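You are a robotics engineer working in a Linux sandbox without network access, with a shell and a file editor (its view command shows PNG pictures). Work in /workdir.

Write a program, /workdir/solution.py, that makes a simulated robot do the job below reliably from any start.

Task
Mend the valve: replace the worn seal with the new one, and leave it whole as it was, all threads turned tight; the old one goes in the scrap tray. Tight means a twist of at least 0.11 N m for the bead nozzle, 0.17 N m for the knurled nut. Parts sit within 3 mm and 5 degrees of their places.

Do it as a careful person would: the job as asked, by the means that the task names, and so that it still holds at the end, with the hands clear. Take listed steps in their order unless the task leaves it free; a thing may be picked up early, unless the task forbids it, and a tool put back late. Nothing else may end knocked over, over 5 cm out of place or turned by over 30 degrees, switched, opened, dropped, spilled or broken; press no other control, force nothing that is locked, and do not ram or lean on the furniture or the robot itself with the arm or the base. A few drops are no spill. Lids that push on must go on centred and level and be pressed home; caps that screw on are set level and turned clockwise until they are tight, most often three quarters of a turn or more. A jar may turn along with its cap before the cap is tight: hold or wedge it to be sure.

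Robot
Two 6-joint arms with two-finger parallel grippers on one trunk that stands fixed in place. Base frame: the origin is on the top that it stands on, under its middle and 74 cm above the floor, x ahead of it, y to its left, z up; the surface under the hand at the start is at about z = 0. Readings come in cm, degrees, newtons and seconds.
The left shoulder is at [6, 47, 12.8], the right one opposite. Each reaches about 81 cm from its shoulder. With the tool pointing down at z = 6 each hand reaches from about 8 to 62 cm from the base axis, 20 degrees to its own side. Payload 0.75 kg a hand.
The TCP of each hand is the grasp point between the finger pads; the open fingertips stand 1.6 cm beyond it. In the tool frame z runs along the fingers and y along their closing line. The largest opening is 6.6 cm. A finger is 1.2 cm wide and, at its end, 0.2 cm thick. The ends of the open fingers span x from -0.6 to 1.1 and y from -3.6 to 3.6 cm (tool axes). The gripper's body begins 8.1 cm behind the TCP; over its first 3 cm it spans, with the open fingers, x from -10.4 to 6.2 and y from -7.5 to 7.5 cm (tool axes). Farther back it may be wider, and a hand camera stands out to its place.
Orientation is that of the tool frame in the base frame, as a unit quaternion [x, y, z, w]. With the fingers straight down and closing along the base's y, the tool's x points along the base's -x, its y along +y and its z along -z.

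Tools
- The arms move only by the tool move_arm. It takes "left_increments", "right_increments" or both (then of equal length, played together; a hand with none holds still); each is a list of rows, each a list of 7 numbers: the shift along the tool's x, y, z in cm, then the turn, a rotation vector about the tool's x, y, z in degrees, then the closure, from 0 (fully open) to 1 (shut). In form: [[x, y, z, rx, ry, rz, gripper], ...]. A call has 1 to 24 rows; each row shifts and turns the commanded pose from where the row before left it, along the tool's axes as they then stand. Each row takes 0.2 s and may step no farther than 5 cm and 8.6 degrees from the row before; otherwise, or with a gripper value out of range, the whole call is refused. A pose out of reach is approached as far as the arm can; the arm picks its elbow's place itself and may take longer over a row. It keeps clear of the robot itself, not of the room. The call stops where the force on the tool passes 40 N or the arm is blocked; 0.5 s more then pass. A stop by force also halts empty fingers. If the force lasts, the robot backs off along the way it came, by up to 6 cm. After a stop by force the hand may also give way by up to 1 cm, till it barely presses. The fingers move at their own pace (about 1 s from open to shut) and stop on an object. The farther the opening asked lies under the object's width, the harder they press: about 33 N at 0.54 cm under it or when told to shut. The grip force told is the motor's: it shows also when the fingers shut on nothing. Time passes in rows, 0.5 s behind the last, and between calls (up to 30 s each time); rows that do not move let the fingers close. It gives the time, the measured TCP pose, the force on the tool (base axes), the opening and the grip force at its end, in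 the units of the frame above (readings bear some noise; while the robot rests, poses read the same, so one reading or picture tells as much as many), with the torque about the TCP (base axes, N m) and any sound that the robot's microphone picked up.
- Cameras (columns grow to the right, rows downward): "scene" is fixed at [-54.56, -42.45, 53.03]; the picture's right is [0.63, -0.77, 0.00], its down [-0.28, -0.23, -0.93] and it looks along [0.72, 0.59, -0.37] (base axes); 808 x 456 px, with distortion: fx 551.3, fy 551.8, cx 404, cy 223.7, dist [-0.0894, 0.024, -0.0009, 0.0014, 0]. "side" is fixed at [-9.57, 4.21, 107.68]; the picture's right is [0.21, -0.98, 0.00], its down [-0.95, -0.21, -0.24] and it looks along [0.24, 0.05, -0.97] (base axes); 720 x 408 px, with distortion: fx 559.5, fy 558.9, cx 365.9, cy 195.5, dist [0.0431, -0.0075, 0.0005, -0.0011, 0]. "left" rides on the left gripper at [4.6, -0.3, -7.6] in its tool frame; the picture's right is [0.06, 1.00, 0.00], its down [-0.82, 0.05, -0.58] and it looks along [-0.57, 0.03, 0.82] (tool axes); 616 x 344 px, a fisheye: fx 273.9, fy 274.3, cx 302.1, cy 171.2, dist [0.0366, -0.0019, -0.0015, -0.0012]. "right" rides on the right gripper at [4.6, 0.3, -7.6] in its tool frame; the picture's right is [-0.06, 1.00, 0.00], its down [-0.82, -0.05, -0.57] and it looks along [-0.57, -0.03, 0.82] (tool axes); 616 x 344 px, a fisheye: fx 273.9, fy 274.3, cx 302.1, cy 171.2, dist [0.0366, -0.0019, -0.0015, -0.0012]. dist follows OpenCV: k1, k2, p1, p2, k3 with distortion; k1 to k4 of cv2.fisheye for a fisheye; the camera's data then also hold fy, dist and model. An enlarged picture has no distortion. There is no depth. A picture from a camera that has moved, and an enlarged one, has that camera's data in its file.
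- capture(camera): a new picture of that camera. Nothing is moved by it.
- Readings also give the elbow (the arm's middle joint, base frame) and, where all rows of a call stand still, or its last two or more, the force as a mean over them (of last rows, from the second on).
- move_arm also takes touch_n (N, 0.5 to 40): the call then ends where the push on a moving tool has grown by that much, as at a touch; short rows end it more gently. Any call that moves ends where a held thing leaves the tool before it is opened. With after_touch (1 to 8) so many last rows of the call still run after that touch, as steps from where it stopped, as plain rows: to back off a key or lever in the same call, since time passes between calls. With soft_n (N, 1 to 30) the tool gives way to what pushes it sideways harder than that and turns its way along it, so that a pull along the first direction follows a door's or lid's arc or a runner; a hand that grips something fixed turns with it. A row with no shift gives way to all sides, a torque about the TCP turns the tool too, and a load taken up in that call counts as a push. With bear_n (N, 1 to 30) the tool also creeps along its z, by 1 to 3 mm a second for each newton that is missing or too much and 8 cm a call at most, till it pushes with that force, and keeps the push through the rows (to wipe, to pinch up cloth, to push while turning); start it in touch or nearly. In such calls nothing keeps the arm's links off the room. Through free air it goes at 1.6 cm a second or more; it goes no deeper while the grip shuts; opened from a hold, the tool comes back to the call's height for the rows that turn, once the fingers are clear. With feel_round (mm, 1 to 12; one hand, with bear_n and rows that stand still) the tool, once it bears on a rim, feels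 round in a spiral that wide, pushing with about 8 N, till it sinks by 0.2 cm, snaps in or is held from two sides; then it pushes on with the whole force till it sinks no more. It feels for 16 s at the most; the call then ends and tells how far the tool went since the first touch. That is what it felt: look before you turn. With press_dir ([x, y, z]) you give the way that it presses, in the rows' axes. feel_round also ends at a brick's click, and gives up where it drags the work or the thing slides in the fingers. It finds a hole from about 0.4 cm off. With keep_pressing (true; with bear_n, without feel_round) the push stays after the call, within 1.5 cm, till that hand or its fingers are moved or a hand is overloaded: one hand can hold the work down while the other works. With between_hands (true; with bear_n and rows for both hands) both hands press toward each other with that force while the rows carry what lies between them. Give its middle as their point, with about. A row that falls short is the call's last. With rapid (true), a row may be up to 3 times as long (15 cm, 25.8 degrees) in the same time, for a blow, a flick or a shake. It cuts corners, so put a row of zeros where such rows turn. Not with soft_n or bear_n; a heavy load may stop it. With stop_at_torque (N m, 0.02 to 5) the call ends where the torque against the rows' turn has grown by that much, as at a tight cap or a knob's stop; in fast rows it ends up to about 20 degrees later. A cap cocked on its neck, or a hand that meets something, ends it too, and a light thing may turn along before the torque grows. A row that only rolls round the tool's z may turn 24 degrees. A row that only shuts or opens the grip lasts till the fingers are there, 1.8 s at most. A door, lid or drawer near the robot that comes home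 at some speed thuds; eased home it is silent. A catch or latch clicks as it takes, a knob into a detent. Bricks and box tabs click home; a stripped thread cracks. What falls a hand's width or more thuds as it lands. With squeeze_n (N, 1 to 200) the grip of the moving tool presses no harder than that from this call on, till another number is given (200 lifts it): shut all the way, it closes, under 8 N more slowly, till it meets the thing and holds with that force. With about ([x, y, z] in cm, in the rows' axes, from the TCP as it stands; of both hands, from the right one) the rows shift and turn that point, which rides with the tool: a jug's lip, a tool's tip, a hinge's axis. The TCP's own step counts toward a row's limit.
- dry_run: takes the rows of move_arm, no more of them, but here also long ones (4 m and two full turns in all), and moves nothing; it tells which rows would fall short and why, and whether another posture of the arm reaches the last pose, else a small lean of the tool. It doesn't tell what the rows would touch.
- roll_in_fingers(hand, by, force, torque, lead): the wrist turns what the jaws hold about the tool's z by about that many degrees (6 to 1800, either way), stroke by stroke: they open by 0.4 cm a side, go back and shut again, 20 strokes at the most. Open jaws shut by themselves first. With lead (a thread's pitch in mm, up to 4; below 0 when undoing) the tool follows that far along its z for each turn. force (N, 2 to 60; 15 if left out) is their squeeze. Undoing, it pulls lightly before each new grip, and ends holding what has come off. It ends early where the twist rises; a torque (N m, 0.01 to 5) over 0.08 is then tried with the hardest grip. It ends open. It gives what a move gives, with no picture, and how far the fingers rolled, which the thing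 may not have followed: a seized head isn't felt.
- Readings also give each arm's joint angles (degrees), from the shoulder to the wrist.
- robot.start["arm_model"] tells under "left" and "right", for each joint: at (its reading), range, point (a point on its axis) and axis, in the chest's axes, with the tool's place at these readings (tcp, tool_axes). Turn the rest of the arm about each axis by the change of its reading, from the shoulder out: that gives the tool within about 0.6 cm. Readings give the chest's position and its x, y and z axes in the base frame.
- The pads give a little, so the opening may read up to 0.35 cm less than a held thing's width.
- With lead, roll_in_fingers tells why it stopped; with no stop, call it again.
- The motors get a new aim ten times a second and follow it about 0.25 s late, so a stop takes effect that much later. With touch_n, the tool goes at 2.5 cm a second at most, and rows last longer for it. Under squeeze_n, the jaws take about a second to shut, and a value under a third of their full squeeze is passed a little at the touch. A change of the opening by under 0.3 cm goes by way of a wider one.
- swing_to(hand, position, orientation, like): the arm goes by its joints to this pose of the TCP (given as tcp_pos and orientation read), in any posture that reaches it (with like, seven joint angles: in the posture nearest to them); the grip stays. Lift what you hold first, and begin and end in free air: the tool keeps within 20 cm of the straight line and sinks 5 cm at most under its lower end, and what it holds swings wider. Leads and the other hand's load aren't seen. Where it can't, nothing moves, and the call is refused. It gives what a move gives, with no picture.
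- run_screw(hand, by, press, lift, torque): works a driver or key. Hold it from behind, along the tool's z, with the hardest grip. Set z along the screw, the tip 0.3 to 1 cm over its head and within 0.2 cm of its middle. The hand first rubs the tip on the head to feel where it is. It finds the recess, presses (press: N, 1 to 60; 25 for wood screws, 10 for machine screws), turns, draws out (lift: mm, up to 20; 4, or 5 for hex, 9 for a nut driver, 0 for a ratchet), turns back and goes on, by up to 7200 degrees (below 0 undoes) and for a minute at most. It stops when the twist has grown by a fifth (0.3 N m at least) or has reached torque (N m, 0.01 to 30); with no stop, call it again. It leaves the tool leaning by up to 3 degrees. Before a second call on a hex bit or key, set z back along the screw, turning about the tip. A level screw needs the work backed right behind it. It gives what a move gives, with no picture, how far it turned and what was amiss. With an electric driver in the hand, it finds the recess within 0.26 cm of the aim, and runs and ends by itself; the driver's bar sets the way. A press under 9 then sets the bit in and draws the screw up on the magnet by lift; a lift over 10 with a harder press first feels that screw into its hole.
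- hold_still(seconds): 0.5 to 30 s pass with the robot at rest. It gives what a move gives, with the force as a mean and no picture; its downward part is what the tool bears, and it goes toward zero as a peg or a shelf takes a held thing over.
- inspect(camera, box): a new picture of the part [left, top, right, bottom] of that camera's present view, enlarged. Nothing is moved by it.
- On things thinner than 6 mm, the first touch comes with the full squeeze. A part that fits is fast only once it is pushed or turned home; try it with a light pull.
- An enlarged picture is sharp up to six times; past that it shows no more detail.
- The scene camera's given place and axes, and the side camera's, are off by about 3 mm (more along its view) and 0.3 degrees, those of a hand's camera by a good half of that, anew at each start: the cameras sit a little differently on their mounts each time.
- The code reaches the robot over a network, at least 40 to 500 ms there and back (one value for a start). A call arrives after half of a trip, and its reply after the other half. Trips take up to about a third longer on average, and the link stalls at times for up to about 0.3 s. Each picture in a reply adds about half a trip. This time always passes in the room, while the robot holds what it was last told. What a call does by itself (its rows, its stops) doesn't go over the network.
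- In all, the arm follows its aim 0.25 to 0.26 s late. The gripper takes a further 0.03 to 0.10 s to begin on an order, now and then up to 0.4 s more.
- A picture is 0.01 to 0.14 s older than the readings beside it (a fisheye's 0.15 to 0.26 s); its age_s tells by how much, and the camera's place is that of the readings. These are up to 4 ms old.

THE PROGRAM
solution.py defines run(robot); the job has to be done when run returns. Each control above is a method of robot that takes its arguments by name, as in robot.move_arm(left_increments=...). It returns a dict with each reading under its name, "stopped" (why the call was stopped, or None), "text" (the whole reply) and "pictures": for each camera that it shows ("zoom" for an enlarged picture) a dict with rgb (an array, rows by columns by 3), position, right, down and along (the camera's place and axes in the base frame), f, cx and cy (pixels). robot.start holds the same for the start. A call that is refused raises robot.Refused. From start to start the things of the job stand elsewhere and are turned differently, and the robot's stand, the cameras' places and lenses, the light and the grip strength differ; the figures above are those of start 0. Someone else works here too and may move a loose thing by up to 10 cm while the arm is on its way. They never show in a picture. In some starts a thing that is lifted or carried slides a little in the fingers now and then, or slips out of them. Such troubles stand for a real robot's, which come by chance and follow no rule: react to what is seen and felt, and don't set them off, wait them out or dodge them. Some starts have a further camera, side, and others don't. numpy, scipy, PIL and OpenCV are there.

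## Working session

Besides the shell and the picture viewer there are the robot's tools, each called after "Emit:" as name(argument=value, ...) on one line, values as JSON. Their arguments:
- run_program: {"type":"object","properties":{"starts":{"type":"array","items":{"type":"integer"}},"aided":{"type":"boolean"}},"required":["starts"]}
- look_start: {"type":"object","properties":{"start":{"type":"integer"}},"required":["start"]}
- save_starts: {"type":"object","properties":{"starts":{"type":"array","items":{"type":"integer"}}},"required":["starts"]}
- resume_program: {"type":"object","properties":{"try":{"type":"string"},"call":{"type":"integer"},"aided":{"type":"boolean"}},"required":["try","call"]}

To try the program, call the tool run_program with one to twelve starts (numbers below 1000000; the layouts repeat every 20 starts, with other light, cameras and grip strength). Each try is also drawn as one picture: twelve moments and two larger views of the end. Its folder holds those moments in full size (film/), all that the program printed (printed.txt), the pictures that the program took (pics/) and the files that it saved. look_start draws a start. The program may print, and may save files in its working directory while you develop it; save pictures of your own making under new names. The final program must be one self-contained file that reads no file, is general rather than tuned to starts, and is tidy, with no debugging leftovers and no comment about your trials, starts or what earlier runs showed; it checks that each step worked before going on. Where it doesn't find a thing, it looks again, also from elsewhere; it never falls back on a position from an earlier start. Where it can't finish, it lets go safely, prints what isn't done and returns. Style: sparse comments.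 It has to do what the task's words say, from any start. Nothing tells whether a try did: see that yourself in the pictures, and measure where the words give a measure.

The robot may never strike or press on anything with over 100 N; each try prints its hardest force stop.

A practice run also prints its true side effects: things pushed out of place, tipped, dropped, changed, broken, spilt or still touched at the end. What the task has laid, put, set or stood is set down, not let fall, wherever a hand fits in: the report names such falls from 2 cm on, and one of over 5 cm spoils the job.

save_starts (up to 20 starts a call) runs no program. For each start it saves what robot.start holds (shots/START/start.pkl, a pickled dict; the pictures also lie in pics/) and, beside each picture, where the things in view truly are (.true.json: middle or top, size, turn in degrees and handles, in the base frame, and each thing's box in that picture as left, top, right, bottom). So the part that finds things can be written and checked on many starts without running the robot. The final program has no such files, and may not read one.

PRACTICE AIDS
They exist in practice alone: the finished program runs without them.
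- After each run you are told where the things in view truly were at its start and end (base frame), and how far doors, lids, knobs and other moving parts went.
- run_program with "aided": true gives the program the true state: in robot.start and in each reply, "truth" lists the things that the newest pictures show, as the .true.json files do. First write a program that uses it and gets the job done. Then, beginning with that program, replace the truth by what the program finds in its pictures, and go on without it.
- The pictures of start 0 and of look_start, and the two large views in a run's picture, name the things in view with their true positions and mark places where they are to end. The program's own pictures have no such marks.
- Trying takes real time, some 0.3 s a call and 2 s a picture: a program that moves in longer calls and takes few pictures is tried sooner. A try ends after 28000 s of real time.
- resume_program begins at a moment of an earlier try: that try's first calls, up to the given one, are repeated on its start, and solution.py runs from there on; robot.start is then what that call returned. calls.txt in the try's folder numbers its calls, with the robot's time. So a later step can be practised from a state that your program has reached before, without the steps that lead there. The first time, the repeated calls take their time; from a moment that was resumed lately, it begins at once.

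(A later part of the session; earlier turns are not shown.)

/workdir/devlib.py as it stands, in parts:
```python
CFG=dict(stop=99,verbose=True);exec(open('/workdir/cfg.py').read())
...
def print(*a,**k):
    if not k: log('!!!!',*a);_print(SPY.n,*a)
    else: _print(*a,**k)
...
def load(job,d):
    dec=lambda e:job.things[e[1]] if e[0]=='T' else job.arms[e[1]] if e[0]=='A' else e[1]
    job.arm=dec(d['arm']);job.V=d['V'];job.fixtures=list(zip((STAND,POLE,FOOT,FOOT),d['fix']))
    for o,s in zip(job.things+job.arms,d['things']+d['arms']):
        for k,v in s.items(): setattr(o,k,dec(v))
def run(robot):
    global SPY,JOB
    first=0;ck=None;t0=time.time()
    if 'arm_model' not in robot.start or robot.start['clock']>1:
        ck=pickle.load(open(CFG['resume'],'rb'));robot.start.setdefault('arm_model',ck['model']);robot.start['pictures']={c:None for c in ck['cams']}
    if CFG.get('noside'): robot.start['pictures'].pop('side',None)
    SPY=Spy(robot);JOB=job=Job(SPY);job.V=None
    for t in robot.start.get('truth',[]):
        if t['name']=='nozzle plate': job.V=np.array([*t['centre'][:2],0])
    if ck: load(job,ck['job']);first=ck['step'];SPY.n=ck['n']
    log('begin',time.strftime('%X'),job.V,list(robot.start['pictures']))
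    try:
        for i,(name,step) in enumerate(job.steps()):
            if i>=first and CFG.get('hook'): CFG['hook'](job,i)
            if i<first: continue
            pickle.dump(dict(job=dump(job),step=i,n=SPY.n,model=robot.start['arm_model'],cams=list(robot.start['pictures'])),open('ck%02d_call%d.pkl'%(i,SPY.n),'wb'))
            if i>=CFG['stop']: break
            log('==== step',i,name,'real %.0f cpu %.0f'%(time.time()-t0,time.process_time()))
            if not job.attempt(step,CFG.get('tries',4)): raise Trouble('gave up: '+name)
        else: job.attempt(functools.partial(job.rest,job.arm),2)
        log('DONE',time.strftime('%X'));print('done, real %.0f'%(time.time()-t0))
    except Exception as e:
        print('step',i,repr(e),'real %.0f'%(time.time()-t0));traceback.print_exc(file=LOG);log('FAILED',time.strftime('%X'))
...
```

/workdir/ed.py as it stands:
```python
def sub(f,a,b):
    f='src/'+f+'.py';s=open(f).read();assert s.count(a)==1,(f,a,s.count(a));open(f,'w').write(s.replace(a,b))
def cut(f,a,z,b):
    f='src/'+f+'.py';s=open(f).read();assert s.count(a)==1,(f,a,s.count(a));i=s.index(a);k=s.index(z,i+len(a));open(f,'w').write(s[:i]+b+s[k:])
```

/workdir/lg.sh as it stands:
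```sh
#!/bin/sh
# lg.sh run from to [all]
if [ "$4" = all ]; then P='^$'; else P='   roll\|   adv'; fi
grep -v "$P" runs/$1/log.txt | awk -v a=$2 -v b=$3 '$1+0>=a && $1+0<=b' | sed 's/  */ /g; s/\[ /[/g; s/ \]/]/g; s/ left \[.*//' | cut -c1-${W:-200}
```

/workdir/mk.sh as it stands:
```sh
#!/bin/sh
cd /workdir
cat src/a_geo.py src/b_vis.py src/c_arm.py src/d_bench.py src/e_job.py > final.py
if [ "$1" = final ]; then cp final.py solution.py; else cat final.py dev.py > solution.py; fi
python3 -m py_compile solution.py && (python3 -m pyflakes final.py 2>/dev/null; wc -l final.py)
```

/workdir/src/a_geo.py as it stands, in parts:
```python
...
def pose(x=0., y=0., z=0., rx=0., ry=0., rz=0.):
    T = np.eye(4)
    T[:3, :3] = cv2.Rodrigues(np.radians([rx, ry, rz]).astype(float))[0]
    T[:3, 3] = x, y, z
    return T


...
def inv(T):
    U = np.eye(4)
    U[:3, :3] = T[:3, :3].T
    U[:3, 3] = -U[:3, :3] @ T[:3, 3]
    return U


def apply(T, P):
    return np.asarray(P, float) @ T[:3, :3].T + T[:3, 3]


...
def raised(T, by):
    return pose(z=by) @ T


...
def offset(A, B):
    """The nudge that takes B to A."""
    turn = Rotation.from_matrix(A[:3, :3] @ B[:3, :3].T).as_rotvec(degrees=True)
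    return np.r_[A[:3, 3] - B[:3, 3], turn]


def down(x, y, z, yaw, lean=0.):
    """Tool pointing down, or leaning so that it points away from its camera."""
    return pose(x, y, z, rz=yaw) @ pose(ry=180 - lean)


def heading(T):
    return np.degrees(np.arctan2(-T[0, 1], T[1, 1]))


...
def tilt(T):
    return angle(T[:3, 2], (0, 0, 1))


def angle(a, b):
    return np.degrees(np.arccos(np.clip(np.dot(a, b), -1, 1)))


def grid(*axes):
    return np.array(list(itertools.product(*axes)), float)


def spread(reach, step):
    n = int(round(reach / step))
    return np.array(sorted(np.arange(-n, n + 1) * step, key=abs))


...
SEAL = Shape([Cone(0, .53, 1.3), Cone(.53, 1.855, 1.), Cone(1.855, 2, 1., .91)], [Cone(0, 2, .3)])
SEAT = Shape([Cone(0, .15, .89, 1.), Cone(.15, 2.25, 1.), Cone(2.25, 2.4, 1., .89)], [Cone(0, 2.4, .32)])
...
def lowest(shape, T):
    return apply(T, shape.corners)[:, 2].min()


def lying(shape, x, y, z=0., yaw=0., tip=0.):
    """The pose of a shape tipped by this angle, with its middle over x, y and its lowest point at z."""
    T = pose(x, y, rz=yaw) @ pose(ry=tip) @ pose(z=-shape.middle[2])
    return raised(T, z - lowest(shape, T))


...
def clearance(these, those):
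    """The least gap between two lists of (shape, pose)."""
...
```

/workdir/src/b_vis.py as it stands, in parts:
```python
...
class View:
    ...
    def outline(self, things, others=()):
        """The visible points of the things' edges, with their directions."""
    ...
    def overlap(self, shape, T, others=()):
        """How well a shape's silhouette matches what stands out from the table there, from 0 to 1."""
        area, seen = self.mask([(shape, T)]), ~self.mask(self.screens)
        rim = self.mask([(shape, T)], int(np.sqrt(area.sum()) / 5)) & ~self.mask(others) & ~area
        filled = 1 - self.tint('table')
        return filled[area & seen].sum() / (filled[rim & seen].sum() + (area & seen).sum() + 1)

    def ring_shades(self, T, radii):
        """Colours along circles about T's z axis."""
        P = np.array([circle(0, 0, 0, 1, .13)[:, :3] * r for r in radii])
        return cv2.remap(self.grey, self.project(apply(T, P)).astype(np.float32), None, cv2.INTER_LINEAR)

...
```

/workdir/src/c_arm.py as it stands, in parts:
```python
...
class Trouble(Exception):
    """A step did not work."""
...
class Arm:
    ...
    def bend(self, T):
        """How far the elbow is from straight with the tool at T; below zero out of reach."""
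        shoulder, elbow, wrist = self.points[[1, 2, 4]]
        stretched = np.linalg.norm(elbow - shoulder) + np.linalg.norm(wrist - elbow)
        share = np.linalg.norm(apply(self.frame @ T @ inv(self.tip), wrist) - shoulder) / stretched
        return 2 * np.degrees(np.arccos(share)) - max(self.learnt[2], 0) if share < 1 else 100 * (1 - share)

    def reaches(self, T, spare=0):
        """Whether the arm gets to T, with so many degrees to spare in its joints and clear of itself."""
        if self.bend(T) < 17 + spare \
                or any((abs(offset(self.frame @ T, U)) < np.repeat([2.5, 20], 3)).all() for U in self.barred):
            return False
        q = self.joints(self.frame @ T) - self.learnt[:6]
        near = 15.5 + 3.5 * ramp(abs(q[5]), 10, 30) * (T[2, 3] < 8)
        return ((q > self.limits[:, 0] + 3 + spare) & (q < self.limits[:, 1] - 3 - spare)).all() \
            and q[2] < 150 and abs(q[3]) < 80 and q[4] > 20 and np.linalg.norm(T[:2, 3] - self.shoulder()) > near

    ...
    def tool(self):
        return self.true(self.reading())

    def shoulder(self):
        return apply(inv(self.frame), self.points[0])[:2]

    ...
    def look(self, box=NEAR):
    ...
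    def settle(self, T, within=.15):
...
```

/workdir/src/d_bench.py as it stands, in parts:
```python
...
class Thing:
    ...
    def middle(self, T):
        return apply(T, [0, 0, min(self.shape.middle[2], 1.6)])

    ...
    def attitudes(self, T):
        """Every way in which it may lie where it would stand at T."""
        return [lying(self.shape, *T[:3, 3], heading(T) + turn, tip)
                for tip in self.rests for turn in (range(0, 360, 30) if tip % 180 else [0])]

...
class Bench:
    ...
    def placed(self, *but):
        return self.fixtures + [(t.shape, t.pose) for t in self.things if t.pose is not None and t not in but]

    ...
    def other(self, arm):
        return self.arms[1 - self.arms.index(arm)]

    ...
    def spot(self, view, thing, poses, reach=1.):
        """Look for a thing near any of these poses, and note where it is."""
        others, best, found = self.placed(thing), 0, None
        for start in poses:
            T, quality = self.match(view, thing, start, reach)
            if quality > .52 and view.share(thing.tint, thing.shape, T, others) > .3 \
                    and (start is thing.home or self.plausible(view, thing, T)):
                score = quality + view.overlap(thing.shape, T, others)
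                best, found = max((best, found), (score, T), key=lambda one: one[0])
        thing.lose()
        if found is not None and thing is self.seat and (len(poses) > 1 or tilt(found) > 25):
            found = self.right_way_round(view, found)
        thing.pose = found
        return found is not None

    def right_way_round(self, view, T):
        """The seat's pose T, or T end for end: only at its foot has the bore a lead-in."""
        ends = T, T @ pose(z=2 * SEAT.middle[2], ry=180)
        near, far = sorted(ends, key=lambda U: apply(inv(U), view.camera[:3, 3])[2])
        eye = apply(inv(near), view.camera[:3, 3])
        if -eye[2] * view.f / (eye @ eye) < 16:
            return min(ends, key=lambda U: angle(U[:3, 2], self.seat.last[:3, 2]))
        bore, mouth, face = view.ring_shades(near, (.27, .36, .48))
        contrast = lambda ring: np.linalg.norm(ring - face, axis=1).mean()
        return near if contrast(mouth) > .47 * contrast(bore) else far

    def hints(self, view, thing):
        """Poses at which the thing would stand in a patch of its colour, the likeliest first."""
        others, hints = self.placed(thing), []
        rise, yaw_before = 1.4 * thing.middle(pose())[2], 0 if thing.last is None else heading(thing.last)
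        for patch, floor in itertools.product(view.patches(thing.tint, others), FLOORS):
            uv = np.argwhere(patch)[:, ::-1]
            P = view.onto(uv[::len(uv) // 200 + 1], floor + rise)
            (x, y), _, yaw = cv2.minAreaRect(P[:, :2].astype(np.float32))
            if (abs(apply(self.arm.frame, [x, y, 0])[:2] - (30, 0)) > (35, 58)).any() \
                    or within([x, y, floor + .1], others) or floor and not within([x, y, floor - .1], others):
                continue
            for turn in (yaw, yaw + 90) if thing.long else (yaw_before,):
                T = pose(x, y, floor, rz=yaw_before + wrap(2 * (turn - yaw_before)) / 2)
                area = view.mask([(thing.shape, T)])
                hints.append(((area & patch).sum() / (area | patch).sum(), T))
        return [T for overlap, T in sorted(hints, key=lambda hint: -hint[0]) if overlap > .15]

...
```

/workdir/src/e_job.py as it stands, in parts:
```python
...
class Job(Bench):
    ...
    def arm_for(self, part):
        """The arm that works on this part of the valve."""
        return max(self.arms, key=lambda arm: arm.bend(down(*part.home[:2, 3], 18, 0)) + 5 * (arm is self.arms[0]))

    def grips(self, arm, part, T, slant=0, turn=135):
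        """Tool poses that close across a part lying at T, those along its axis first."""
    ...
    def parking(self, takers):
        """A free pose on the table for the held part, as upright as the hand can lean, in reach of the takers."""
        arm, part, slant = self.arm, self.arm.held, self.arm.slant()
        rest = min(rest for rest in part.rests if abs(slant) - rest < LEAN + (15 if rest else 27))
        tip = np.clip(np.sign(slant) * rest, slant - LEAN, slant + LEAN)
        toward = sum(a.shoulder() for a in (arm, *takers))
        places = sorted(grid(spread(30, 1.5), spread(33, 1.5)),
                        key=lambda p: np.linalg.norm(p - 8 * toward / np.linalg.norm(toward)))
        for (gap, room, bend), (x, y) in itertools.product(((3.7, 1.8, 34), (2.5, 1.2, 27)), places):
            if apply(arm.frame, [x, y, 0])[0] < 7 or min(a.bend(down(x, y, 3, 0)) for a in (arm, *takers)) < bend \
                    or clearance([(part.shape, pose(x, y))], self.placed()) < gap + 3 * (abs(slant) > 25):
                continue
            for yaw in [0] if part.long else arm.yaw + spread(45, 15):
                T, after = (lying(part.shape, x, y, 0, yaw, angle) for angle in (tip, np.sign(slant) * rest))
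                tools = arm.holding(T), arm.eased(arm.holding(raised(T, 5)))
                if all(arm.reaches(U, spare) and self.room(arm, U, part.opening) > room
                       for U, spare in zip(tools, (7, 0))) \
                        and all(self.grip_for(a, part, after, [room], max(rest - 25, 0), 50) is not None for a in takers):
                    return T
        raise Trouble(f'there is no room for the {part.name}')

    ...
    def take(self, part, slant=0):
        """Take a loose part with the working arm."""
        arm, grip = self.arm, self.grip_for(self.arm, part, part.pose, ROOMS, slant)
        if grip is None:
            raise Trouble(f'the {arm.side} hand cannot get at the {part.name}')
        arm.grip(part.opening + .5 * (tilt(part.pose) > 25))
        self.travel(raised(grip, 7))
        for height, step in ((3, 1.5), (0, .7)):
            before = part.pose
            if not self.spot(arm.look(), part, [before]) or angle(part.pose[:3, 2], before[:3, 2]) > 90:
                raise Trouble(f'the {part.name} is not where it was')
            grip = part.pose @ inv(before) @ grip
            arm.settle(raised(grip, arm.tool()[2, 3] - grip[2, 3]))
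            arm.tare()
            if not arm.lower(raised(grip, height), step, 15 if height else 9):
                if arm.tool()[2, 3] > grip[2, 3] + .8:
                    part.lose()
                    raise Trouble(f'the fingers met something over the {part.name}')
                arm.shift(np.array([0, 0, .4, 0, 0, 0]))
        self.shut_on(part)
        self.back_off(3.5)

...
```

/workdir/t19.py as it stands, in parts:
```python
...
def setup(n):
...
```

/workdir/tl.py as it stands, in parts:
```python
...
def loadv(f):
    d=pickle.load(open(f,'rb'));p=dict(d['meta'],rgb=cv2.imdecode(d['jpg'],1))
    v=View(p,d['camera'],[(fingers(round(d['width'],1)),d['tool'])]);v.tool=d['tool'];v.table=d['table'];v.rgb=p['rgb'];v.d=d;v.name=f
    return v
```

```bash
cd /workdir; python3 - <<'E'
from ed import *
sub('c_arm','q[2] < 150','q[2] < 156')
sub('d_bench','''        """Every way in which it may lie where it would stand at T."""
        return [lying(self.shape, *T[:3, 3], heading(T) + turn, tip)
''','''        """Every way in which it may lie in the place of T."""
        return [lying(self.shape, *self.middle(T)[:2], lowest(self.shape, T), heading(T) + turn, tip)
''')
sub('d_bench','''                score = quality + view.overlap(thing.shape, T, others)
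                best, found = max((best, found), (score, T), key=lambda one: one[0])
''','''                score = (quality - .45) * np.sqrt(len(view.outline([(thing.shape, T)], others))) \\
                    + 5 * view.overlap(thing.shape, T, others)
                if score > best:
                    best, found = score, T
''')
cut('d_bench','    def right_way_round(','    def hints(','''    def right_way_round(self, view, T):
        """The seat's pose T, or T end for end: only at its foot has the bore a lead-in."""
        ends = T, T @ pose(z=2 * SEAT.middle[2], rx=180)
        expected = min(ends, key=lambda U: angle(U[:3, 2], self.seat.last[:3, 2]))
        foot_near, foot_far = sorted(ends, key=lambda U: apply(inv(U), view.camera[:3, 3])[2])
        eye = apply(inv(foot_near), view.camera[:3, 3])
        if -eye[2] * view.f / (eye @ eye) < 16:
            return expected
        bore, mouth, face = view.ring_shades(foot_near, (.27, .36, .48))
        contrast = lambda ring: np.linalg.norm(ring - face, axis=1).mean()
        return foot_near if contrast(mouth) > (.4 if expected is foot_near else .53) * contrast(bore) else foot_far

''')
cut('e_job','''        for height, step in ((3, 1.5), (0, .7)):''','''            arm.settle(raised(grip, arm.tool()''','''        for height, step in ((3, 1.5), (0, .7)):
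            before = part.pose
            if not self.spot(arm.look(), part, part.attitudes(before) if height else [before]) \\
                    or angle(part.pose[:3, 2], before[:3, 2]) > 20:
                raise Trouble(f'the {part.name} does not lie as it did')
            grip = min(self.grips(arm, part, part.pose, slant, 180), key=lambda U: abs(offset(U, grip)[3:]).sum())
''')
E
cat > t32.py <<'E'
from tl import *
import t19
j=t19.setup(0);j.fixtures=j.fixtures[:1];SM={'knurled nut':0,'needle seat':3,'worn seal':5,'seal':6};out={}
for f in sorted(glob.glob('runs/029_*/v*.pkl'))[int(sys.argv[1])::2]:
    d=pickle.load(open(f,'rb'))
    if d['held'] or d['meta']['f']<400: continue
    for t in d['truth']:
        if t['name'] not in SM or 'centre' not in t: continue
        c=np.array(t['centre'])-d['V']
        if c[2]>3 or np.linalg.norm(d['tool'][:2,3]-c[:2])>1.5 or not 7.5<d['tool'][2,3]<12 or 20<t['tilt']<170: continue
        v=loadv(f);th=j.things[SM[t['name']]]
        for x,T in zip(j.things,d['poses']): x.pose=T if T is not None and np.linalg.norm(T[:3,3]-c)>3 else None
        if th.pose is not None: th=j.things[1]
        th.pose=pose(*c[:2]+(.15,-.1));rs=v.ring_shades;s=[]
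        def spy(T,r): b,m,f_=x=rs(T,r);s.append(round(np.linalg.norm(m-f_,axis=1).mean()/np.linalg.norm(b-f_,axis=1).mean(),2));return x
        v.ring_shades=spy
        r=j.spot(v,th,th.attitudes(th.pose));ok=r and abs(tilt(th.pose)-t['tilt'])<10
        out.setdefault(t['name'],[]).append((float(s[0]) if s else 1) if ok else (f,r and tilt(th.pose)))
print(out)
E
(OMP_NUM_THREADS=1 python3 t32.py 0 & OMP_NUM_THREADS=1 python3 t32.py 1; wait); python3 t19.py | sed 's/.*direct/direct/; s/.*] \(left\|right\) \([0-9.]* -*[0-9]* slant\)/\1 \2/'
```

```text
{'needle seat': [0.11999999731779099, 0.07000000029802322, 0.10999999940395355, 0.11999999731779099, 0.10000000149011612, 0.10999999940395355, 0.1599999964237213, 0.10000000149011612, 0.10000000149011612, 0.12999999523162842], 'worn seal': [1, 1, 1, 1, 1, 1, 1, 1, 1, 1, 1, 1, 1, 1, 1, 1, 1], 'knurled nut': [1, 1, 1, 1, 1, 1, 1, 1, 1, 1, 1], 'seal': [1, 1, 1, 1, 1]}
{'knurled nut': [1, 1, 1, 1, 1, 1, 1, 1, 1, 1, 1, 1, 1], 'seal': [1, 1, 1, 1, 1, 1, 1, 1], 'needle seat': [0.12999999523162842, 0.09000000357627869, 0.07999999821186066, 0.7699999809265137, 0.09000000357627869, 0.10999999940395355, 0.10000000149011612, 0.10000000149011612, 0.07999999821186066, 0.3199999928474426, 0.07999999821186066, 0.12999999523162842, 0.20000000298023224, 0.10999999940395355], 'worn seal': [1, 1, 1, 1, 1, 1, 1, 1, 1, 1, 1]}
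direct 90 3.0 0 tray [ 1. -4.] -90 6.7s
direct 105 1.8 0 tray [0. 0.] -90 5.2s
direct 90 1.2 0 tray [ 1.  -1.5] -90 6.4s
direct 90 4.0 0 tray [0. 0.] -90 4.7sTraceback (most recent call last):
  File "/workdir/t19.py", line 33, in <module>
    T=j.parking([arm]);out+=[a.side,room,round(heading(g)),'slant',round(a.slant()),'park',T[:3,3],round(heading(T))];j.seal.pose=pose(*T[:2,3]);a.held=None;j.arm=arm
  File "<string>", line 637, in parking
tl.Trouble: there is no room for the new seal
```

```bash
cd /workdir; cat > t33.py <<'E'
from tl import *
import t19
from t19 import *
j=t19.setup(4)
for p in (*j.nuts,j.plate,j.seat,j.housing,j.worn):
    a=j.arm=j.arm_for(p);g=j.grips(a,p,p.home)[0];G=inv(g)@p.home;a.held=p;a.grasp=G@pose(rz=0 if p.long else heading(inv(G)));p.pose=None
    T=j.parking(j.arms if p is j.worn else [a]);p.pose=T;a.held=None;print(p.name,a.side,T[:2,3])
print(j.seal.pose[:2,3],j.leaflet.pose[:2,3],heading(j.leaflet.pose))
j.seal.pose=None
for x in np.arange(12,-22,-1.5):
    print('%5.1f'%x,''.join('#' if (c:=clearance([(SEAL,pose(x,y))],j.placed()))<0 else '+' if c<2.5 else (lambda b:'B' if min(b)>27 else 'r' if b[0]>27 else 'l' if b[1]>27 else ' ')([a.bend(down(x,y,3,0)) for a in j.arms]) for y in np.arange(33,-33,-1.5)))
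E
python3 t33.py; grep ">> put" -A1 runs/029_start4/log.txt | grep travel | cut -c1-70
```

```text
knurled nut right [ -3. -15.]
knurled nut left [-6.  13.5]
nozzle plate left [-13.5   7.5]
needle seat left [ 3. 15.]
valve housing left [-12. -12.]
worn seal left [10.5 -3. ]
[  6.2 -20.2] [20.06 -9.31] 12.0
 12.0 lllllllllllll+++++lll+++++++rrrrrrrrrrrrrrrr
 10.5 lllllllllllllllllllll+++++++rrrrrrrrrrrrrrrr
  9.0 lllllllllll+++l+++++++++++++++rrrrrrrrrrrrrr
  7.5 lllllllll++++++++++++++++++++++rrrrrrrrrrrrr
  6.0 lllllllll+++++++#############++rrrrrrrrrrrrr
  4.5 llllllll+++###++#############++rrrrrrrrrrrrr
  3.0 llllllll+++###++#############++rrrrrrrrrrrrr
  1.5 llllllll+++###++#############+++++rrrrrrrrrr
  0.0 +++++++ll+++++++#############++++++rrrrrrrrr
 -1.5 ++++++++l+++++++#############++###++rrrrrrrr
 -3.0 ######++lll+++++#############++###++rrrrrrrr
 -4.5 ######++ll++###+#############++###++rrrrrrrr
 -6.0 ++++##++ll++###+#############+++++++rrrrrrrr
 -7.5 ++++##++ll++###++++++++++++++++++++++rrrrrrr
 -9.0 ++++##++lll+++++++++++++++#########++rrrrrrr
-10.5 ++++##++lll++#########++++#########++rrrrrrr
-12.0 ######++lll++#########++++#########++rrrrrrr
-13.5 ######++lll++#########++++#########++rrrrrrr
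-15.0 ##++++++lll++#########++++#########++rrrrrrr
-16.5 ##+++++llll++#########++++++++++#++++rrrrrrr
-18.0 ##++++lllll+++++++++++++++++++++++++rrrrrrrr
-19.5 ##+++lllllll++++++++++++++++++B+++rrrrrrrrrr
-21.0 ##+++lllllllllllllBBB+++####+++BBrrrrrrrrrrr
  97  216.1 travel right p[ -2.99 -15.02   6.24] t[ 0.1 -0. ] y120.0 m
 163  375.4 travel left p[-6.   13.49  5.81] t[0.2 0.2] y-105.0 miss [
 205  435.1 travel left p[-13.5    7.25   6.12] t[ 0.  -0.1] y-90.3 mi
 248  495.5 travel left p[ 3.12 14.79  7.03] t[-0.   0.1] y-60.0 miss 
 297  564.4 travel left p[-3.   25.27  6.29] t[-0.1  0.3] y-89.8 miss 
 306  579.5 travel left p[11.98 20.76  6.56] t[ 0. -0.] y-89.9 miss [-
 353  645.9 travel left p[-12.    -4.74   6.64] t[ 0.1 -0.3] y-90.0 mi
 389  699.5 travel right p[-10.51 -11.76   6.53] t[-0.2 -0.1] y90.0 mi
 575  963.1 travel left p[ 3.13 14.77  7.18] t[-0.  -0.1] y-60.0 miss 
1027 1681.1 travel left p[-7.16 31.81  6.43] t[0.1 0.1] y-45.0 miss [ 
```

```bash
cd /workdir; python3 - <<'E'
from ed import *
cut('e_job','''        toward = sum(a.shoulder() for a in (arm, *takers))''','''            for yaw in [0] if part.long''','''        users = {arm, *takers}
        toward = sum(a.shoulder() for a in users)
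        shared = lambda p: len(users) == 1 and self.other(arm).bend(down(*p, 3, 0)) > 10
        places = sorted(grid(spread(30, 1.5), spread(33, 1.5)),
                        key=lambda p: np.linalg.norm(p - 8 * toward / np.linalg.norm(toward)) + 12 * shared(p))
        for (gap, room, bend), (x, y) in itertools.product(((3.7, 1.8, 34), (2.5, 1.2, 28), (1.7, .7, 27)), places):
            if apply(arm.frame, [x, y, 0])[0] < 7 or min(a.bend(down(x, y, 3, 0)) for a in users) < bend \\
                    or clearance([(part.shape, pose(x, y))], self.placed()) < gap + 3 * (abs(slant) > 25):
                continue
''')
E
python3 t19.py | sed 's/ True//; s/, /,/g'
```

```text
0 right r [-3.0,-15.0] l [-3.0,15.0] r [-9.0,-25.5] r [4.5,-15.0] r [10.5,-28.5] r [12.0,0.0] direct 90 3.0 0 tray [ 1. -4.] -90 7.5s
1 right r [-10.5,-9.0] r [-12.0,-3.0] r [7.5,-18.0] r [-10.5,-16.5] r [-1.5,-28.5] r [-12.0,4.5] direct 105 1.8 0 tray [0. 0.] -90 5.8s
2 right r [-7.5,-13.5] l [-6.0,13.5] r [0.0,-19.5] r [-15.0,-13.5] r [12.0,-15.0] r [-12.0,1.5] direct 90 1.2 0 tray [ 1.  -1.5] -90 4.6s
3 right False r [-10.5,-9.0] r [-12.0,-3.0] r [-3.0,-19.5] r [6.0,-15.0] r [-19.5,-4.5] r [-12.0,4.5] direct 90 4.0 0 tray [0. 0.] -90 5.9s
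4 left r [-3.0,-16.5] l [-6.0,13.5] l [-13.5,7.5] l [3.0,15.0] l [12.0,22.5] l [-12.0,-4.5] right 1.2 90 slant 0 park [-10.5 -12.    0. ] 90 0 tray [ 1.5 -2.5] -30 9.4s
5 right r [-10.5,-9.0] r [-12.0,-3.0] r [4.5,-19.5] r [-12.0,-16.5] r [-19.5,-6.0] r [-12.0,4.5] direct 105 2.1 0 tray [0. 0.] -90 5.8s
6 left l [-6.0,13.5] l [-12.0,9.0] l [3.0,19.5] l [-13.5,16.5] l [-22.5,10.5] l [-12.0,-6.0] direct -90 3.0 0 tray [ 1.  -0.5] -90 7.3s
7 right r [-10.5,-9.0] r [-3.0,-15.0] r [-18.0,-15.0] r [4.5,-24.0] r [-12.0,12.0] r [-12.0,0.0] direct 90 3.0 0 tray [0. 0.] -90 7.8s
8 left r [-3.0,-15.0] l [-6.0,13.5] l [-13.5,7.5] l [3.0,15.0] l [4.5,28.5] l [-12.0,-4.5] direct 15 0.7 1 tray [ 1.5 -2.5] -30 8.9s
9 right r [-10.5,-9.0] r [3.0,-15.0] r [-18.0,-15.0] r [-10.5,-24.0] r [1.5,-30.0] r [-12.0,1.5] direct 90 1.8 0 tray [0. 0.] -90 5.4s
10 right False r [-10.5,-9.0] r [-4.5,-15.0] r [4.5,-19.5] r [-12.0,-16.5] r [13.5,-6.0] r [-12.0,1.5] direct 90 4.9 0 tray [0. 0.] -90 5.3s
11 right r [-7.5,-13.5] l [-6.0,13.5] r [-16.5,-16.5] r [6.0,-15.0] r [-7.5,-27.0] r [-12.0,0.0] direct 60 1.3 0 tray [ 1.  -1.5] -90 5.1s
12 right r [-10.5,-9.0] r [-12.0,-3.0] r [-19.5,-12.0] r [3.0,-15.0] r [12.0,-18.0] r [-12.0,4.5] direct 90 2.3 0 tray [0. 0.] -90 6.0s
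13 right r [-3.0,-15.0] r [-13.5,-7.5] r [-3.0,-27.0] r [4.5,-15.0] r [7.5,-28.5] r [-12.0,1.5] direct 90 2.9 0 tray [0. 0.] -90 5.5s
14 right r [0.0,-16.5] r [-12.0,-9.0] r [0.0,-28.5] r [-13.5,-16.5] r [-10.5,13.5] r [-10.5,-1.5] direct 90 2.0 0 tray [0. 0.] -90 11.5s
15 right r [-7.5,-13.5] l [-6.0,13.5] r [0.0,-19.5] r [-15.0,-12.0] r [-10.5,-25.5] r [-12.0,4.5] direct 90 1.5 0 tray [0. 0.] -90 4.5s
16 right r [-10.5,-9.0] r [-6.0,-15.0] r [-18.0,-15.0] r [6.0,-22.5] r [-1.5,-33.0] r [-12.0,1.5] direct 90 3.0 0 tray [0. 0.] -90 6.9s
17 right r [-7.5,-13.5] r [-1.5,-16.5] r [-21.0,-3.0] r [6.0,-15.0] r [13.5,-4.5] r [-12.0,3.0] direct 90 2.5 0 tray [0. 0.] -90 6.2s
18 right r [-10.5,-9.0] r [-12.0,-3.0] r [-3.0,-19.5] r [-12.0,-16.5] r [12.0,-10.5] r [-12.0,4.5] direct 90 3.8 0 tray [0. 0.] -90 5.3s
19 right r [-7.5,-13.5] r [-1.5,-16.5] r [-16.5,-16.5] r [-7.5,-21.0] r [1.5,-28.5] r [-12.0,3.0] direct 90 2.6 0 tray [0. 0.] -90 8.2s
```

```bash
cd /workdir; sed -i "s/if CFG.get('noside'):/if CFG.get('noside',lambda s:False)(robot.start):/" devlib.py; cat > cfg.py <<'E'
CFG.update(stop=99,verbose=True,tries=8,noside=lambda s:round(s['right_tcp_pos'][0]*100)%2==1)
E
./mk.sh; rm -rf src_031; cp -r src src_031
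```

```text
1509 final.py
```

Emit:
run_program(starts=[1,3,5,7,9,10,13,15,16,18,8,4], aided=true)

```text
start 1: the program ran to its end; ended at 1388 s after 922 calls; force stops 0; side effects: none; picture: runs/031_start1/film.png
truly, at the start (base frame, cm): seal middle [22.7, -23.5, 1.0], turned 150.0 degrees; valve housing middle [25.2, -10.0, 8.6], turned -90.0 degrees; nozzle plate middle [26.0, -10.0, 11.6], turned -90.0 degrees; bead nozzle middle [26.0, -10.0, 14.5], turned -90.0 degrees; knurled nut middle [26.0, -5.4, 13.0], turned -90.0 degrees; knurled nut middle [26.0, -14.6, 13.0], turned -90.0 degrees; scrap tray top [17.5, 23.0, 0.4], turned -90.0 degrees; leaflet middle [51.0, -7.8, 13.3], turned -74.0 degrees; scrap tray middle [17.5, 23.0, 1.3], turned -90.0 degrees
truly, at the end (base frame, cm): seal middle [26.0, -10.1, 8.0], turned 135.0 degrees; valve housing middle [25.2, -10.0, 8.6], turned -90.0 degrees; nozzle plate middle [25.9, -10.1, 11.5], turned -90.0 degrees; bead nozzle middle [25.9, -10.1, 14.5], turned -90.0 degrees; knurled nut middle [26.0, -5.4, 13.0], turned -142.0 degrees; knurled nut middle [26.0, -14.6, 13.0], turned -129.0 degrees; worn seal middle [17.6, 23.0, 1.4], turned -105.0 degrees; scrap tray top [17.5, 23.0, 0.4], turned -90.0 degrees; scrap tray middle [17.5, 23.0, 1.3], turned -90.0 degrees
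922 done, real 2188

start 3: the program ran to its end; ended at 1534 s after 922 calls; force stops 0; side effects: none; picture: runs/031_start3/film.png
truly, at the start (base frame, cm): seal middle [15.9, -26.7, 1.0], turned 97.0 degrees; valve housing middle [30.2, -10.0, 8.6], turned -90.0 degrees; nozzle plate middle [31.0, -10.0, 11.6], turned -90.0 degrees; bead nozzle middle [31.0, -10.0, 14.5], turned -90.0 degrees; knurled nut middle [31.0, -5.4, 13.0], turned -90.0 degrees; knurled nut middle [31.0, -14.6, 13.0], turned -90.0 degrees; scrap tray top [22.5, 23.0, 0.4], turned -90.0 degrees; scrap tray middle [22.5, 23.0, 1.3], turned -90.0 degrees
truly, at the end (base frame, cm): seal middle [31.0, -10.0, 8.0], turned 96.0 degrees; valve housing middle [30.1, -10.1, 8.6], turned -90.0 degrees; nozzle plate middle [31.0, -10.0, 11.5], turned -90.0 degrees; bead nozzle middle [31.0, -10.0, 14.5], turned -90.0 degrees; knurled nut middle [31.0, -5.4, 13.0], turned -122.0 degrees; knurled nut middle [31.0, -14.6, 13.0], turned -127.0 degrees; worn seal middle [22.7, 23.0, 1.4], turned -90.0 degrees; scrap tray top [22.5, 23.0, 0.4], turned -90.0 degrees; scrap tray middle [22.5, 23.0, 1.3], turned -90.0 degrees
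922 done, real 2374

start 5: the program ran to its end; ended at 1468 s after 955 calls; force stops 0; side effects: none; picture: runs/031_start5/film.png
truly, at the start (base frame, cm): seal middle [27.0, -24.7, 1.0], turned 143.0 degrees; valve housing middle [30.2, -10.0, 8.6], turned -90.0 degrees; nozzle plate middle [31.0, -10.0, 11.6], turned -90.0 degrees; bead nozzle middle [31.0, -10.0, 14.5], turned -90.0 degrees; knurled nut middle [31.0, -5.4, 13.0], turned -90.0 degrees; knurled nut middle [31.0, -14.6, 13.0], turned -90.0 degrees; scrap tray top [22.5, 23.0, 0.4], turned -90.0 degrees; leaflet middle [59.7, -23.1, 13.3], turned -87.0 degrees; scrap tray middle [22.5, 23.0, 1.3], turned -90.0 degrees
truly, at the end (base frame, cm): seal middle [31.0, -10.0, 8.0], turned 128.0 degrees; valve housing middle [30.1, -10.1, 8.6], turned -90.0 degrees; nozzle plate middle [30.9, -10.1, 11.5], turned -90.0 degrees; bead nozzle middle [30.9, -10.1, 14.5], turned -90.0 degrees; knurled nut middle [31.0, -5.4, 13.0], turned -80.0 degrees; knurled nut middle [31.0, -14.6, 13.0], turned -126.0 degrees; worn seal middle [22.7, 23.2, 1.4], turned -90.0 degrees; scrap tray top [22.5, 23.0, 0.4], turned -90.0 degrees; scrap tray middle [22.5, 23.0, 1.3], turned -90.0 degrees; leaflet middle [59.7, -23.1, 13.3], turned -87.0 degrees
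620 Trouble: the knurled nut does not lie as it did.
955 done, real 2311

start 7: the program ran to its end; ended at 1474 s after 946 calls; force stops 0; side effects: none; picture: runs/031_start7/film.png
truly, at the start (base frame, cm): seal middle [21.9, -29.1, 1.0], turned -120.0 degrees; valve housing middle [25.2, -5.0, 8.6], turned -90.0 degrees; nozzle plate middle [26.0, -5.0, 11.6], turned -90.0 degrees; bead nozzle middle [26.0, -5.0, 14.5], turned -90.0 degrees; knurled nut middle [26.0, -0.4, 13.0], turned -90.0 degrees; knurled nut middle [26.0, -9.6, 13.0], turned -90.0 degrees; scrap tray top [17.5, 28.0, 0.4], turned -90.0 degrees; leaflet middle [49.7, -6.6, 13.3], turned -106.0 degrees; scrap tray middle [17.5, 28.0, 1.3], turned -90.0 degrees
truly, at the end (base frame, cm): seal middle [26.0, -5.0, 8.0], turned -116.0 degrees; valve housing middle [25.2, -5.1, 8.6], turned -90.0 degrees; nozzle plate middle [25.9, -5.1, 11.5], turned -90.0 degrees; bead nozzle middle [25.9, -5.1, 14.5], turned -90.0 degrees; knurled nut middle [26.0, -0.4, 13.0], turned -117.0 degrees; knurled nut middle [26.0, -9.6, 13.0], turned -116.0 degrees; worn seal middle [17.7, 28.2, 1.4], turned -44.0 degrees; scrap tray top [17.5, 28.0, 0.4], turned -90.0 degrees; scrap tray middle [17.5, 28.0, 1.3], turned -90.0 degrees
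516 Trouble: the needle seat does not lie as it did.
946 done, real 2277

start 9: the program ran to its end; ended at 1564 s after 909 calls; force stops 0; side effects: none; picture: runs/031_start9/film.png
truly, at the start (base frame, cm): seal middle [22.3, -23.8, 1.0], turned 19.0 degrees; valve housing middle [25.2, -5.0, 8.6], turned -90.0 degrees; nozzle plate middle [26.0, -5.0, 11.6], turned -90.0 degrees; bead nozzle middle [26.0, -5.0, 14.5], turned -90.0 degrees; knurled nut middle [26.0, -0.4, 13.0], turned -90.0 degrees; knurled nut middle [26.0, -9.6, 13.0], turned -90.0 degrees; scrap tray top [17.5, 28.0, 0.4], turned -90.0 degrees; leaflet middle [46.2, -10.1, 13.3], turned -97.0 degrees; scrap tray middle [17.5, 28.0, 1.3], turned -90.0 degrees
truly, at the end (base frame, cm): seal middle [26.0, -5.0, 8.0], turned 19.0 degrees; valve housing middle [25.2, -5.1, 8.6], turned -90.0 degrees; nozzle plate middle [26.0, -5.0, 11.5], turned -90.0 degrees; bead nozzle middle [26.0, -5.0, 14.5], turned -90.0 degrees; knurled nut middle [26.0, -0.4, 13.0], turned 173.0 degrees; knurled nut middle [26.0, -9.6, 13.0], turned -107.0 degrees; worn seal middle [17.7, 28.1, 1.4], turned -92.0 degrees; scrap tray top [17.5, 28.0, 0.4], turned -90.0 degrees; scrap tray middle [17.5, 28.0, 1.3], turned -90.0 degrees; leaflet middle [46.2, -10.1, 13.3], turned -97.0 degrees
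909 done, real 2294

start 10: the program ran to its end; ended at 1232 s after 711 calls; force stops 0; side effects: none; picture: runs/031_start10/film.png
truly, at the start (base frame, cm): seal middle [12.2, -14.3, 1.0], turned -102.0 degrees; valve housing middle [35.2, -5.0, 8.6], turned -90.0 degrees; nozzle plate middle [36.0, -5.0, 11.6], turned -90.0 degrees; bead nozzle middle [36.0, -5.0, 14.5], turned -90.0 degrees; knurled nut middle [36.0, -0.4, 13.0], turned -90.0 degrees; knurled nut middle [36.0, -9.6, 13.0], turned -90.0 degrees; scrap tray top [27.5, 28.0, 0.4], turned -90.0 degrees; scrap tray middle [27.5, 28.0, 1.3], turned -90.0 degrees
truly, at the end (base frame, cm): seal middle [36.0, -5.0, 8.0], turned -102.0 degrees; valve housing middle [35.1, -5.1, 8.6], turned -90.0 degrees; nozzle plate middle [35.9, -5.1, 11.6], turned -90.0 degrees; bead nozzle middle [35.9, -5.1, 14.5], turned -90.0 degrees; knurled nut middle [36.0, -0.4, 13.6], turned -99.0 degrees; knurled nut middle [25.4, -14.2, 1.0], turned -134.0 degrees; worn seal middle [23.8, -3.6, 1.0], turned -90.0 degrees; scrap tray top [27.5, 28.0, 0.4], turned -90.0 degrees; leaflet middle [67.0, -1.2, 13.3], turned -85.0 degrees; scrap tray middle [27.5, 28.0, 1.3], turned -90.0 degrees
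652 Trouble: the right arm was stopped.
671 Trouble: the right arm was stopped.
697 Trouble: the right arm was stopped.
700 Trouble: the right arm was stopped.
703 Trouble: the right arm was stopped.
706 Trouble: the right arm was stopped.
708 Trouble: the right arm has no free way.
710 Trouble: the right arm has no free way.
711 step 13 Trouble('gave up: screw on the knurled nut') real 1813

start 13: the program ran to its end; ended at 1546 s after 920 calls; force stops 0; side effects: none; picture: runs/031_start13/film.png
truly, at the start (base frame, cm): seal middle [15.2, -18.8, 1.0], turned 122.0 degrees; valve housing middle [25.2, -5.0, 8.6], turned -90.0 degrees; nozzle plate middle [26.0, -5.0, 11.6], turned -90.0 degrees; bead nozzle middle [26.0, -5.0, 14.5], turned -90.0 degrees; knurled nut middle [26.0, -0.4, 13.0], turned -90.0 degrees; knurled nut middle [26.0, -9.6, 13.0], turned -90.0 degrees; scrap tray top [17.5, 28.0, 0.4], turned -90.0 degrees; leaflet middle [49.4, -3.8, 13.3], turned -99.0 degrees; scrap tray middle [17.5, 28.0, 1.3], turned -90.0 degrees
truly, at the end (base frame, cm): seal middle [26.0, -5.0, 8.0], turned 123.0 degrees; valve housing middle [25.2, -5.0, 8.6], turned -90.0 degrees; nozzle plate middle [26.0, -4.9, 11.5], turned -90.0 degrees; bead nozzle middle [26.0, -4.9, 14.5], turned -90.0 degrees; knurled nut middle [26.0, -0.4, 13.0], turned -122.0 degrees; knurled nut middle [26.0, -9.6, 13.0], turned -125.0 degrees; worn seal middle [17.7, 27.9, 1.4], turned -73.0 degrees; scrap tray top [17.5, 28.0, 0.4], turned -90.0 degrees; scrap tray middle [17.5, 28.0, 1.3], turned -90.0 degrees
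496 Trouble: the needle seat does not lie as it did.
920 done, real 2288

start 15: the program ran to its end; ended at 1461 s after 937 calls; force stops 0; side effects: none; picture: runs/031_start15/film.png
truly, at the start (base frame, cm): seal middle [13.6, -0.4, 1.0], turned -177.0 degrees; valve housing middle [30.2, 0.0, 8.6], turned -90.0 degrees; nozzle plate middle [31.0, 0.0, 11.6], turned -90.0 degrees; bead nozzle middle [31.0, 0.0, 14.5], turned -90.0 degrees; knurled nut middle [31.0, 4.6, 13.0], turned -90.0 degrees; knurled nut middle [31.0, -4.6, 13.0], turned -90.0 degrees; scrap tray top [22.5, 33.0, 0.4], turned -90.0 degrees; scrap tray middle [22.5, 33.0, 1.3], turned -90.0 degrees; leaflet middle [55.5, 2.9, 13.3], turned -90.0 degrees
truly, at the end (base frame, cm): seal middle [31.0, 0.0, 8.0], turned -178.0 degrees; valve housing middle [30.1, -0.1, 8.6], turned -90.0 degrees; nozzle plate middle [30.9, -0.1, 11.5], turned -90.0 degrees; bead nozzle middle [31.0, -0.1, 14.5], turned -90.0 degrees; knurled nut middle [31.0, 4.6, 13.0], turned 173.0 degrees; knurled nut middle [31.0, -4.6, 13.0], turned -119.0 degrees; worn seal middle [22.8, 33.1, 1.4], turned -90.0 degrees; scrap tray top [22.5, 33.0, 0.4], turned -90.0 degrees; scrap tray middle [22.5, 33.0, 1.3], turned -90.0 degrees
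937 done, real 2223

start 16: the program ran to its end; ended at 1372 s after 916 calls; force stops 0; side effects: none; picture: runs/031_start16/film.png
truly, at the start (base frame, cm): seal middle [23.1, -26.2, 1.0], turned -109.0 degrees; valve housing middle [25.2, -5.0, 8.6], turned -90.0 degrees; nozzle plate middle [26.0, -5.0, 11.6], turned -90.0 degrees; bead nozzle middle [26.0, -5.0, 14.5], turned -90.0 degrees; knurled nut middle [26.0, -0.4, 13.0], turned -90.0 degrees; knurled nut middle [26.0, -9.6, 13.0], turned -90.0 degrees; scrap tray top [17.5, 28.0, 0.4], turned -90.0 degrees; leaflet middle [44.9, -0.8, 13.3], turned -91.0 degrees; scrap tray middle [17.5, 28.0, 1.3], turned -90.0 degrees
truly, at the end (base frame, cm): seal middle [26.0, -5.0, 8.0], turned -109.0 degrees; valve housing middle [25.2, -5.0, 8.6], turned -90.0 degrees; nozzle plate middle [26.0, -5.0, 11.5], turned -90.0 degrees; bead nozzle middle [26.0, -5.0, 14.5], turned -90.0 degrees; knurled nut middle [26.0, -0.4, 13.0], turned -94.0 degrees; knurled nut middle [26.0, -9.6, 13.0], turned -119.0 degrees; worn seal middle [17.7, 27.9, 1.4], turned -76.0 degrees; scrap tray top [17.5, 28.0, 0.4], turned -90.0 degrees; scrap tray middle [17.5, 28.0, 1.3], turned -90.0 degrees
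916 done, real 2111

start 18: the program ran to its end; ended at 1424 s after 916 calls; force stops 0; side effects: none; picture: runs/031_start18/film.png
truly, at the start (base frame, cm): seal middle [6.7, -19.3, 1.0], turned 68.0 degrees; valve housing middle [30.2, -10.0, 8.6], turned -90.0 degrees; nozzle plate middle [31.0, -10.0, 11.6], turned -90.0 degrees; bead nozzle middle [31.0, -10.0, 14.5], turned -90.0 degrees; knurled nut middle [31.0, -5.4, 13.0], turned -90.0 degrees; knurled nut middle [31.0, -14.6, 13.0], turned -90.0 degrees; scrap tray top [22.5, 23.0, 0.4], turned -90.0 degrees; leaflet middle [60.2, -10.6, 13.3], turned -79.0 degrees; scrap tray middle [22.5, 23.0, 1.3], turned -90.0 degrees
truly, at the end (base frame, cm): seal middle [31.0, -10.0, 8.0], turned 68.0 degrees; valve housing middle [30.2, -10.0, 8.6], turned -90.0 degrees; nozzle plate middle [31.0, -10.0, 11.5], turned -90.0 degrees; bead nozzle middle [31.0, -10.0, 14.5], turned -90.0 degrees; knurled nut middle [31.0, -5.4, 13.0], turned -117.0 degrees; knurled nut middle [31.0, -14.6, 13.0], turned -125.0 degrees; worn seal middle [22.6, 23.2, 1.4], turned -90.0 degrees; scrap tray top [22.5, 23.0, 0.4], turned -90.0 degrees; scrap tray middle [22.5, 23.0, 1.3], turned -90.0 degrees
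916 done, real 2255

start 8: the program ran to its end; ended at 1421 s after 928 calls; force stops 0; side effects: none; picture: runs/031_start8/film.png
truly, at the start (base frame, cm): seal middle [32.9, -1.3, 1.0], turned 82.0 degrees; valve housing middle [25.2, 5.0, 8.6], turned -90.0 degrees; nozzle plate middle [26.0, 5.0, 11.6], turned -90.0 degrees; bead nozzle middle [26.0, 5.0, 14.5], turned -90.0 degrees; knurled nut middle [26.0, 9.6, 13.0], turned -90.0 degrees; knurled nut middle [26.0, 0.4, 13.0], turned -90.0 degrees; scrap tray top [17.5, 38.0, 0.4], turned -90.0 degrees; scrap tray middle [17.5, 38.0, 1.3], turned -90.0 degrees; leaflet middle [51.7, 9.2, 13.3], turned -101.0 degrees
truly, at the end (base frame, cm): seal middle [26.0, 5.0, 8.0], turned -22.0 degrees; valve housing middle [25.1, 5.1, 8.6], turned -90.0 degrees; nozzle plate middle [25.9, 5.0, 11.5], turned -90.0 degrees; bead nozzle middle [25.9, 5.0, 14.5], turned -90.0 degrees; knurled nut middle [26.0, 9.6, 13.0], turned -132.0 degrees; knurled nut middle [26.0, 0.4, 13.0], turned -140.0 degrees; worn seal middle [19.1, 35.6, 1.4], turned -60.0 degrees; scrap tray top [17.5, 38.0, 0.4], turned -90.0 degrees; scrap tray middle [17.5, 38.0, 1.3], turned -90.0 degrees
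928 done, real 2226

start 4: the program ran to its end; ended at 2015 s after 1220 calls; force stops 0; side effects: none; picture: runs/031_start4/film.png
truly, at the start (base frame, cm): seal middle [32.2, -15.2, 1.0], turned 131.0 degrees; valve housing middle [25.2, 5.0, 8.6], turned -90.0 degrees; nozzle plate middle [26.0, 5.0, 11.6], turned -90.0 degrees; bead nozzle middle [26.0, 5.0, 14.5], turned -90.0 degrees; knurled nut middle [26.0, 9.6, 13.0], turned -90.0 degrees; knurled nut middle [26.0, 0.4, 13.0], turned -90.0 degrees; scrap tray top [17.5, 38.0, 0.4], turned -90.0 degrees; scrap tray middle [17.5, 38.0, 1.3], turned -90.0 degrees; leaflet middle [55.5, -2.3, 13.3], turned -78.0 degrees
truly, at the end (base frame, cm): seal middle [26.0, 5.0, 8.0], turned 131.0 degrees; valve housing middle [25.1, 5.0, 8.6], turned -90.0 degrees; nozzle plate middle [26.0, 5.0, 11.5], turned -90.0 degrees; bead nozzle middle [26.0, 5.0, 14.5], turned -90.0 degrees; knurled nut middle [26.0, 9.6, 13.0], turned -133.0 degrees; knurled nut middle [26.0, 0.4, 13.0], turned -120.0 degrees; worn seal middle [19.2, 35.4, 1.4], turned 0.0 degrees; scrap tray top [17.5, 38.0, 0.4], turned -90.0 degrees; scrap tray middle [17.5, 38.0, 1.3], turned -90.0 degrees
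730 Trouble: the needle seat does not go in.
1220 done, real 3237
```

```bash
cd /workdir; grep -h begin runs/031_*/log.txt | awk '{print NF}' | tr '\n' ' '; W=250 ./lg.sh 031_start10 640 672 all | grep -v "  adv\| adv" | tail -22; grep TEXT runs/031_start10/log.txt | tail -4 | cut -c1-220; grep -c TEXT runs/031_*/log.txt | tr '\n' ' '
```

```text
11 11 10 10 10 11 12 11 11 10 10 11  645 1112.7 lower True p[0.02 4.72 13.41] t[-1.2 -1.9] y89.8 load [-4.2 -0.18] F [-5.0, -7.6, -3.0] Mz 0.0 w 2.35 33.1
 648 1116.6 lower False p[0.16 4.68 12.44] t[-1.3 -1.8] y89.7 load [4.7 -0.02] F [6.2, 9.9, 5.9] Mz 0.0 w 2.35 33.3
 649 1117.9 grip None p[-0.06 4.83 14.53] t[-1.2 -1.5] y89.9 load [-3.6 -0.21] F [-3.0, -5.8, -2.4] Mz 0.03 w 3.66 0.1
 652 1122.2 TEXT right hand out of reach, approached as far as the arm can: row 2 (row 2: the arm is stretched; short by 0.9 cm and 1.0 degrees)
 652 1122.2 !!!! Trouble: the right arm was stopped.
 652 1122.2 >> recover
 653 1123.4 grip None p[-0.07 5.07 19.27] t[-2.4 -3.6] y89.8 load [4.3 -0.02] F [-0.6, -0.1, 1.9] Mz -0.01 w 4.95 0.0
 654 1124.8 lift True p[-0.07 5.09 19.73] t[-2.7 -4.1] y89.9 load [-3.5 0.04] F [0.4, 0.1, -1.6] Mz -0.01 w 4.95 0.0
 654 1124.8 >> screw_on knurled nut
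 671 1145.8 STOP stopped in row 2 (right hand): the arm was blocked; the commanded pose is now the measured one
 671 1145.8 !!!! Trouble: the right arm was stopped.
 671 1145.8 >> recover
 672 1147.5 grip None p[-0.1 4.69 18.88] t[-1.7 -2.9] y90.4 load [-0.8 0.14] F [1.0, 1.9, 1.1] Mz -0.01 w 6.26 0.0
 652 1122.2 TEXT right hand out of reach, approached as far as the arm can: row 2 (row 2: the arm is stretched; short by 0.9 cm and 1.0 degrees)
 700 1185.3 TEXT right hand out of reach, approached as far as the arm can: row 1 (row 1: joint 3 at its end (1 is at the shoulder); short by 0.8 cm and 0.0 degrees)
 703 1189.0 TEXT right hand out of reach, approached as far as the arm can: row 1 (row 1: joint 3 at its end (1 is at the shoulder); short by 0.5 cm and 2.0 degrees)
 706 1192.8 TEXT right hand out of reach, approached as far as the arm can: row 1 (row 1: joint 3 at its end (1 is at the shoulder); short by 1.1 cm and 2.0 degrees)
runs/031_start1/log.txt:0 runs/031_start10/log.txt:4 runs/031_start13/log.txt:0 runs/031_start15/log.txt:0 runs/031_start16/log.txt:0 runs/031_start18/log.txt:0 runs/031_start3/log.txt:0 runs/031_start4/log.txt:0 runs/031_start5/log.txt:0 runs/031_start7/log.txt:0 runs/031_start8/log.txt:0 runs/031_start9/log.txt:0 
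```

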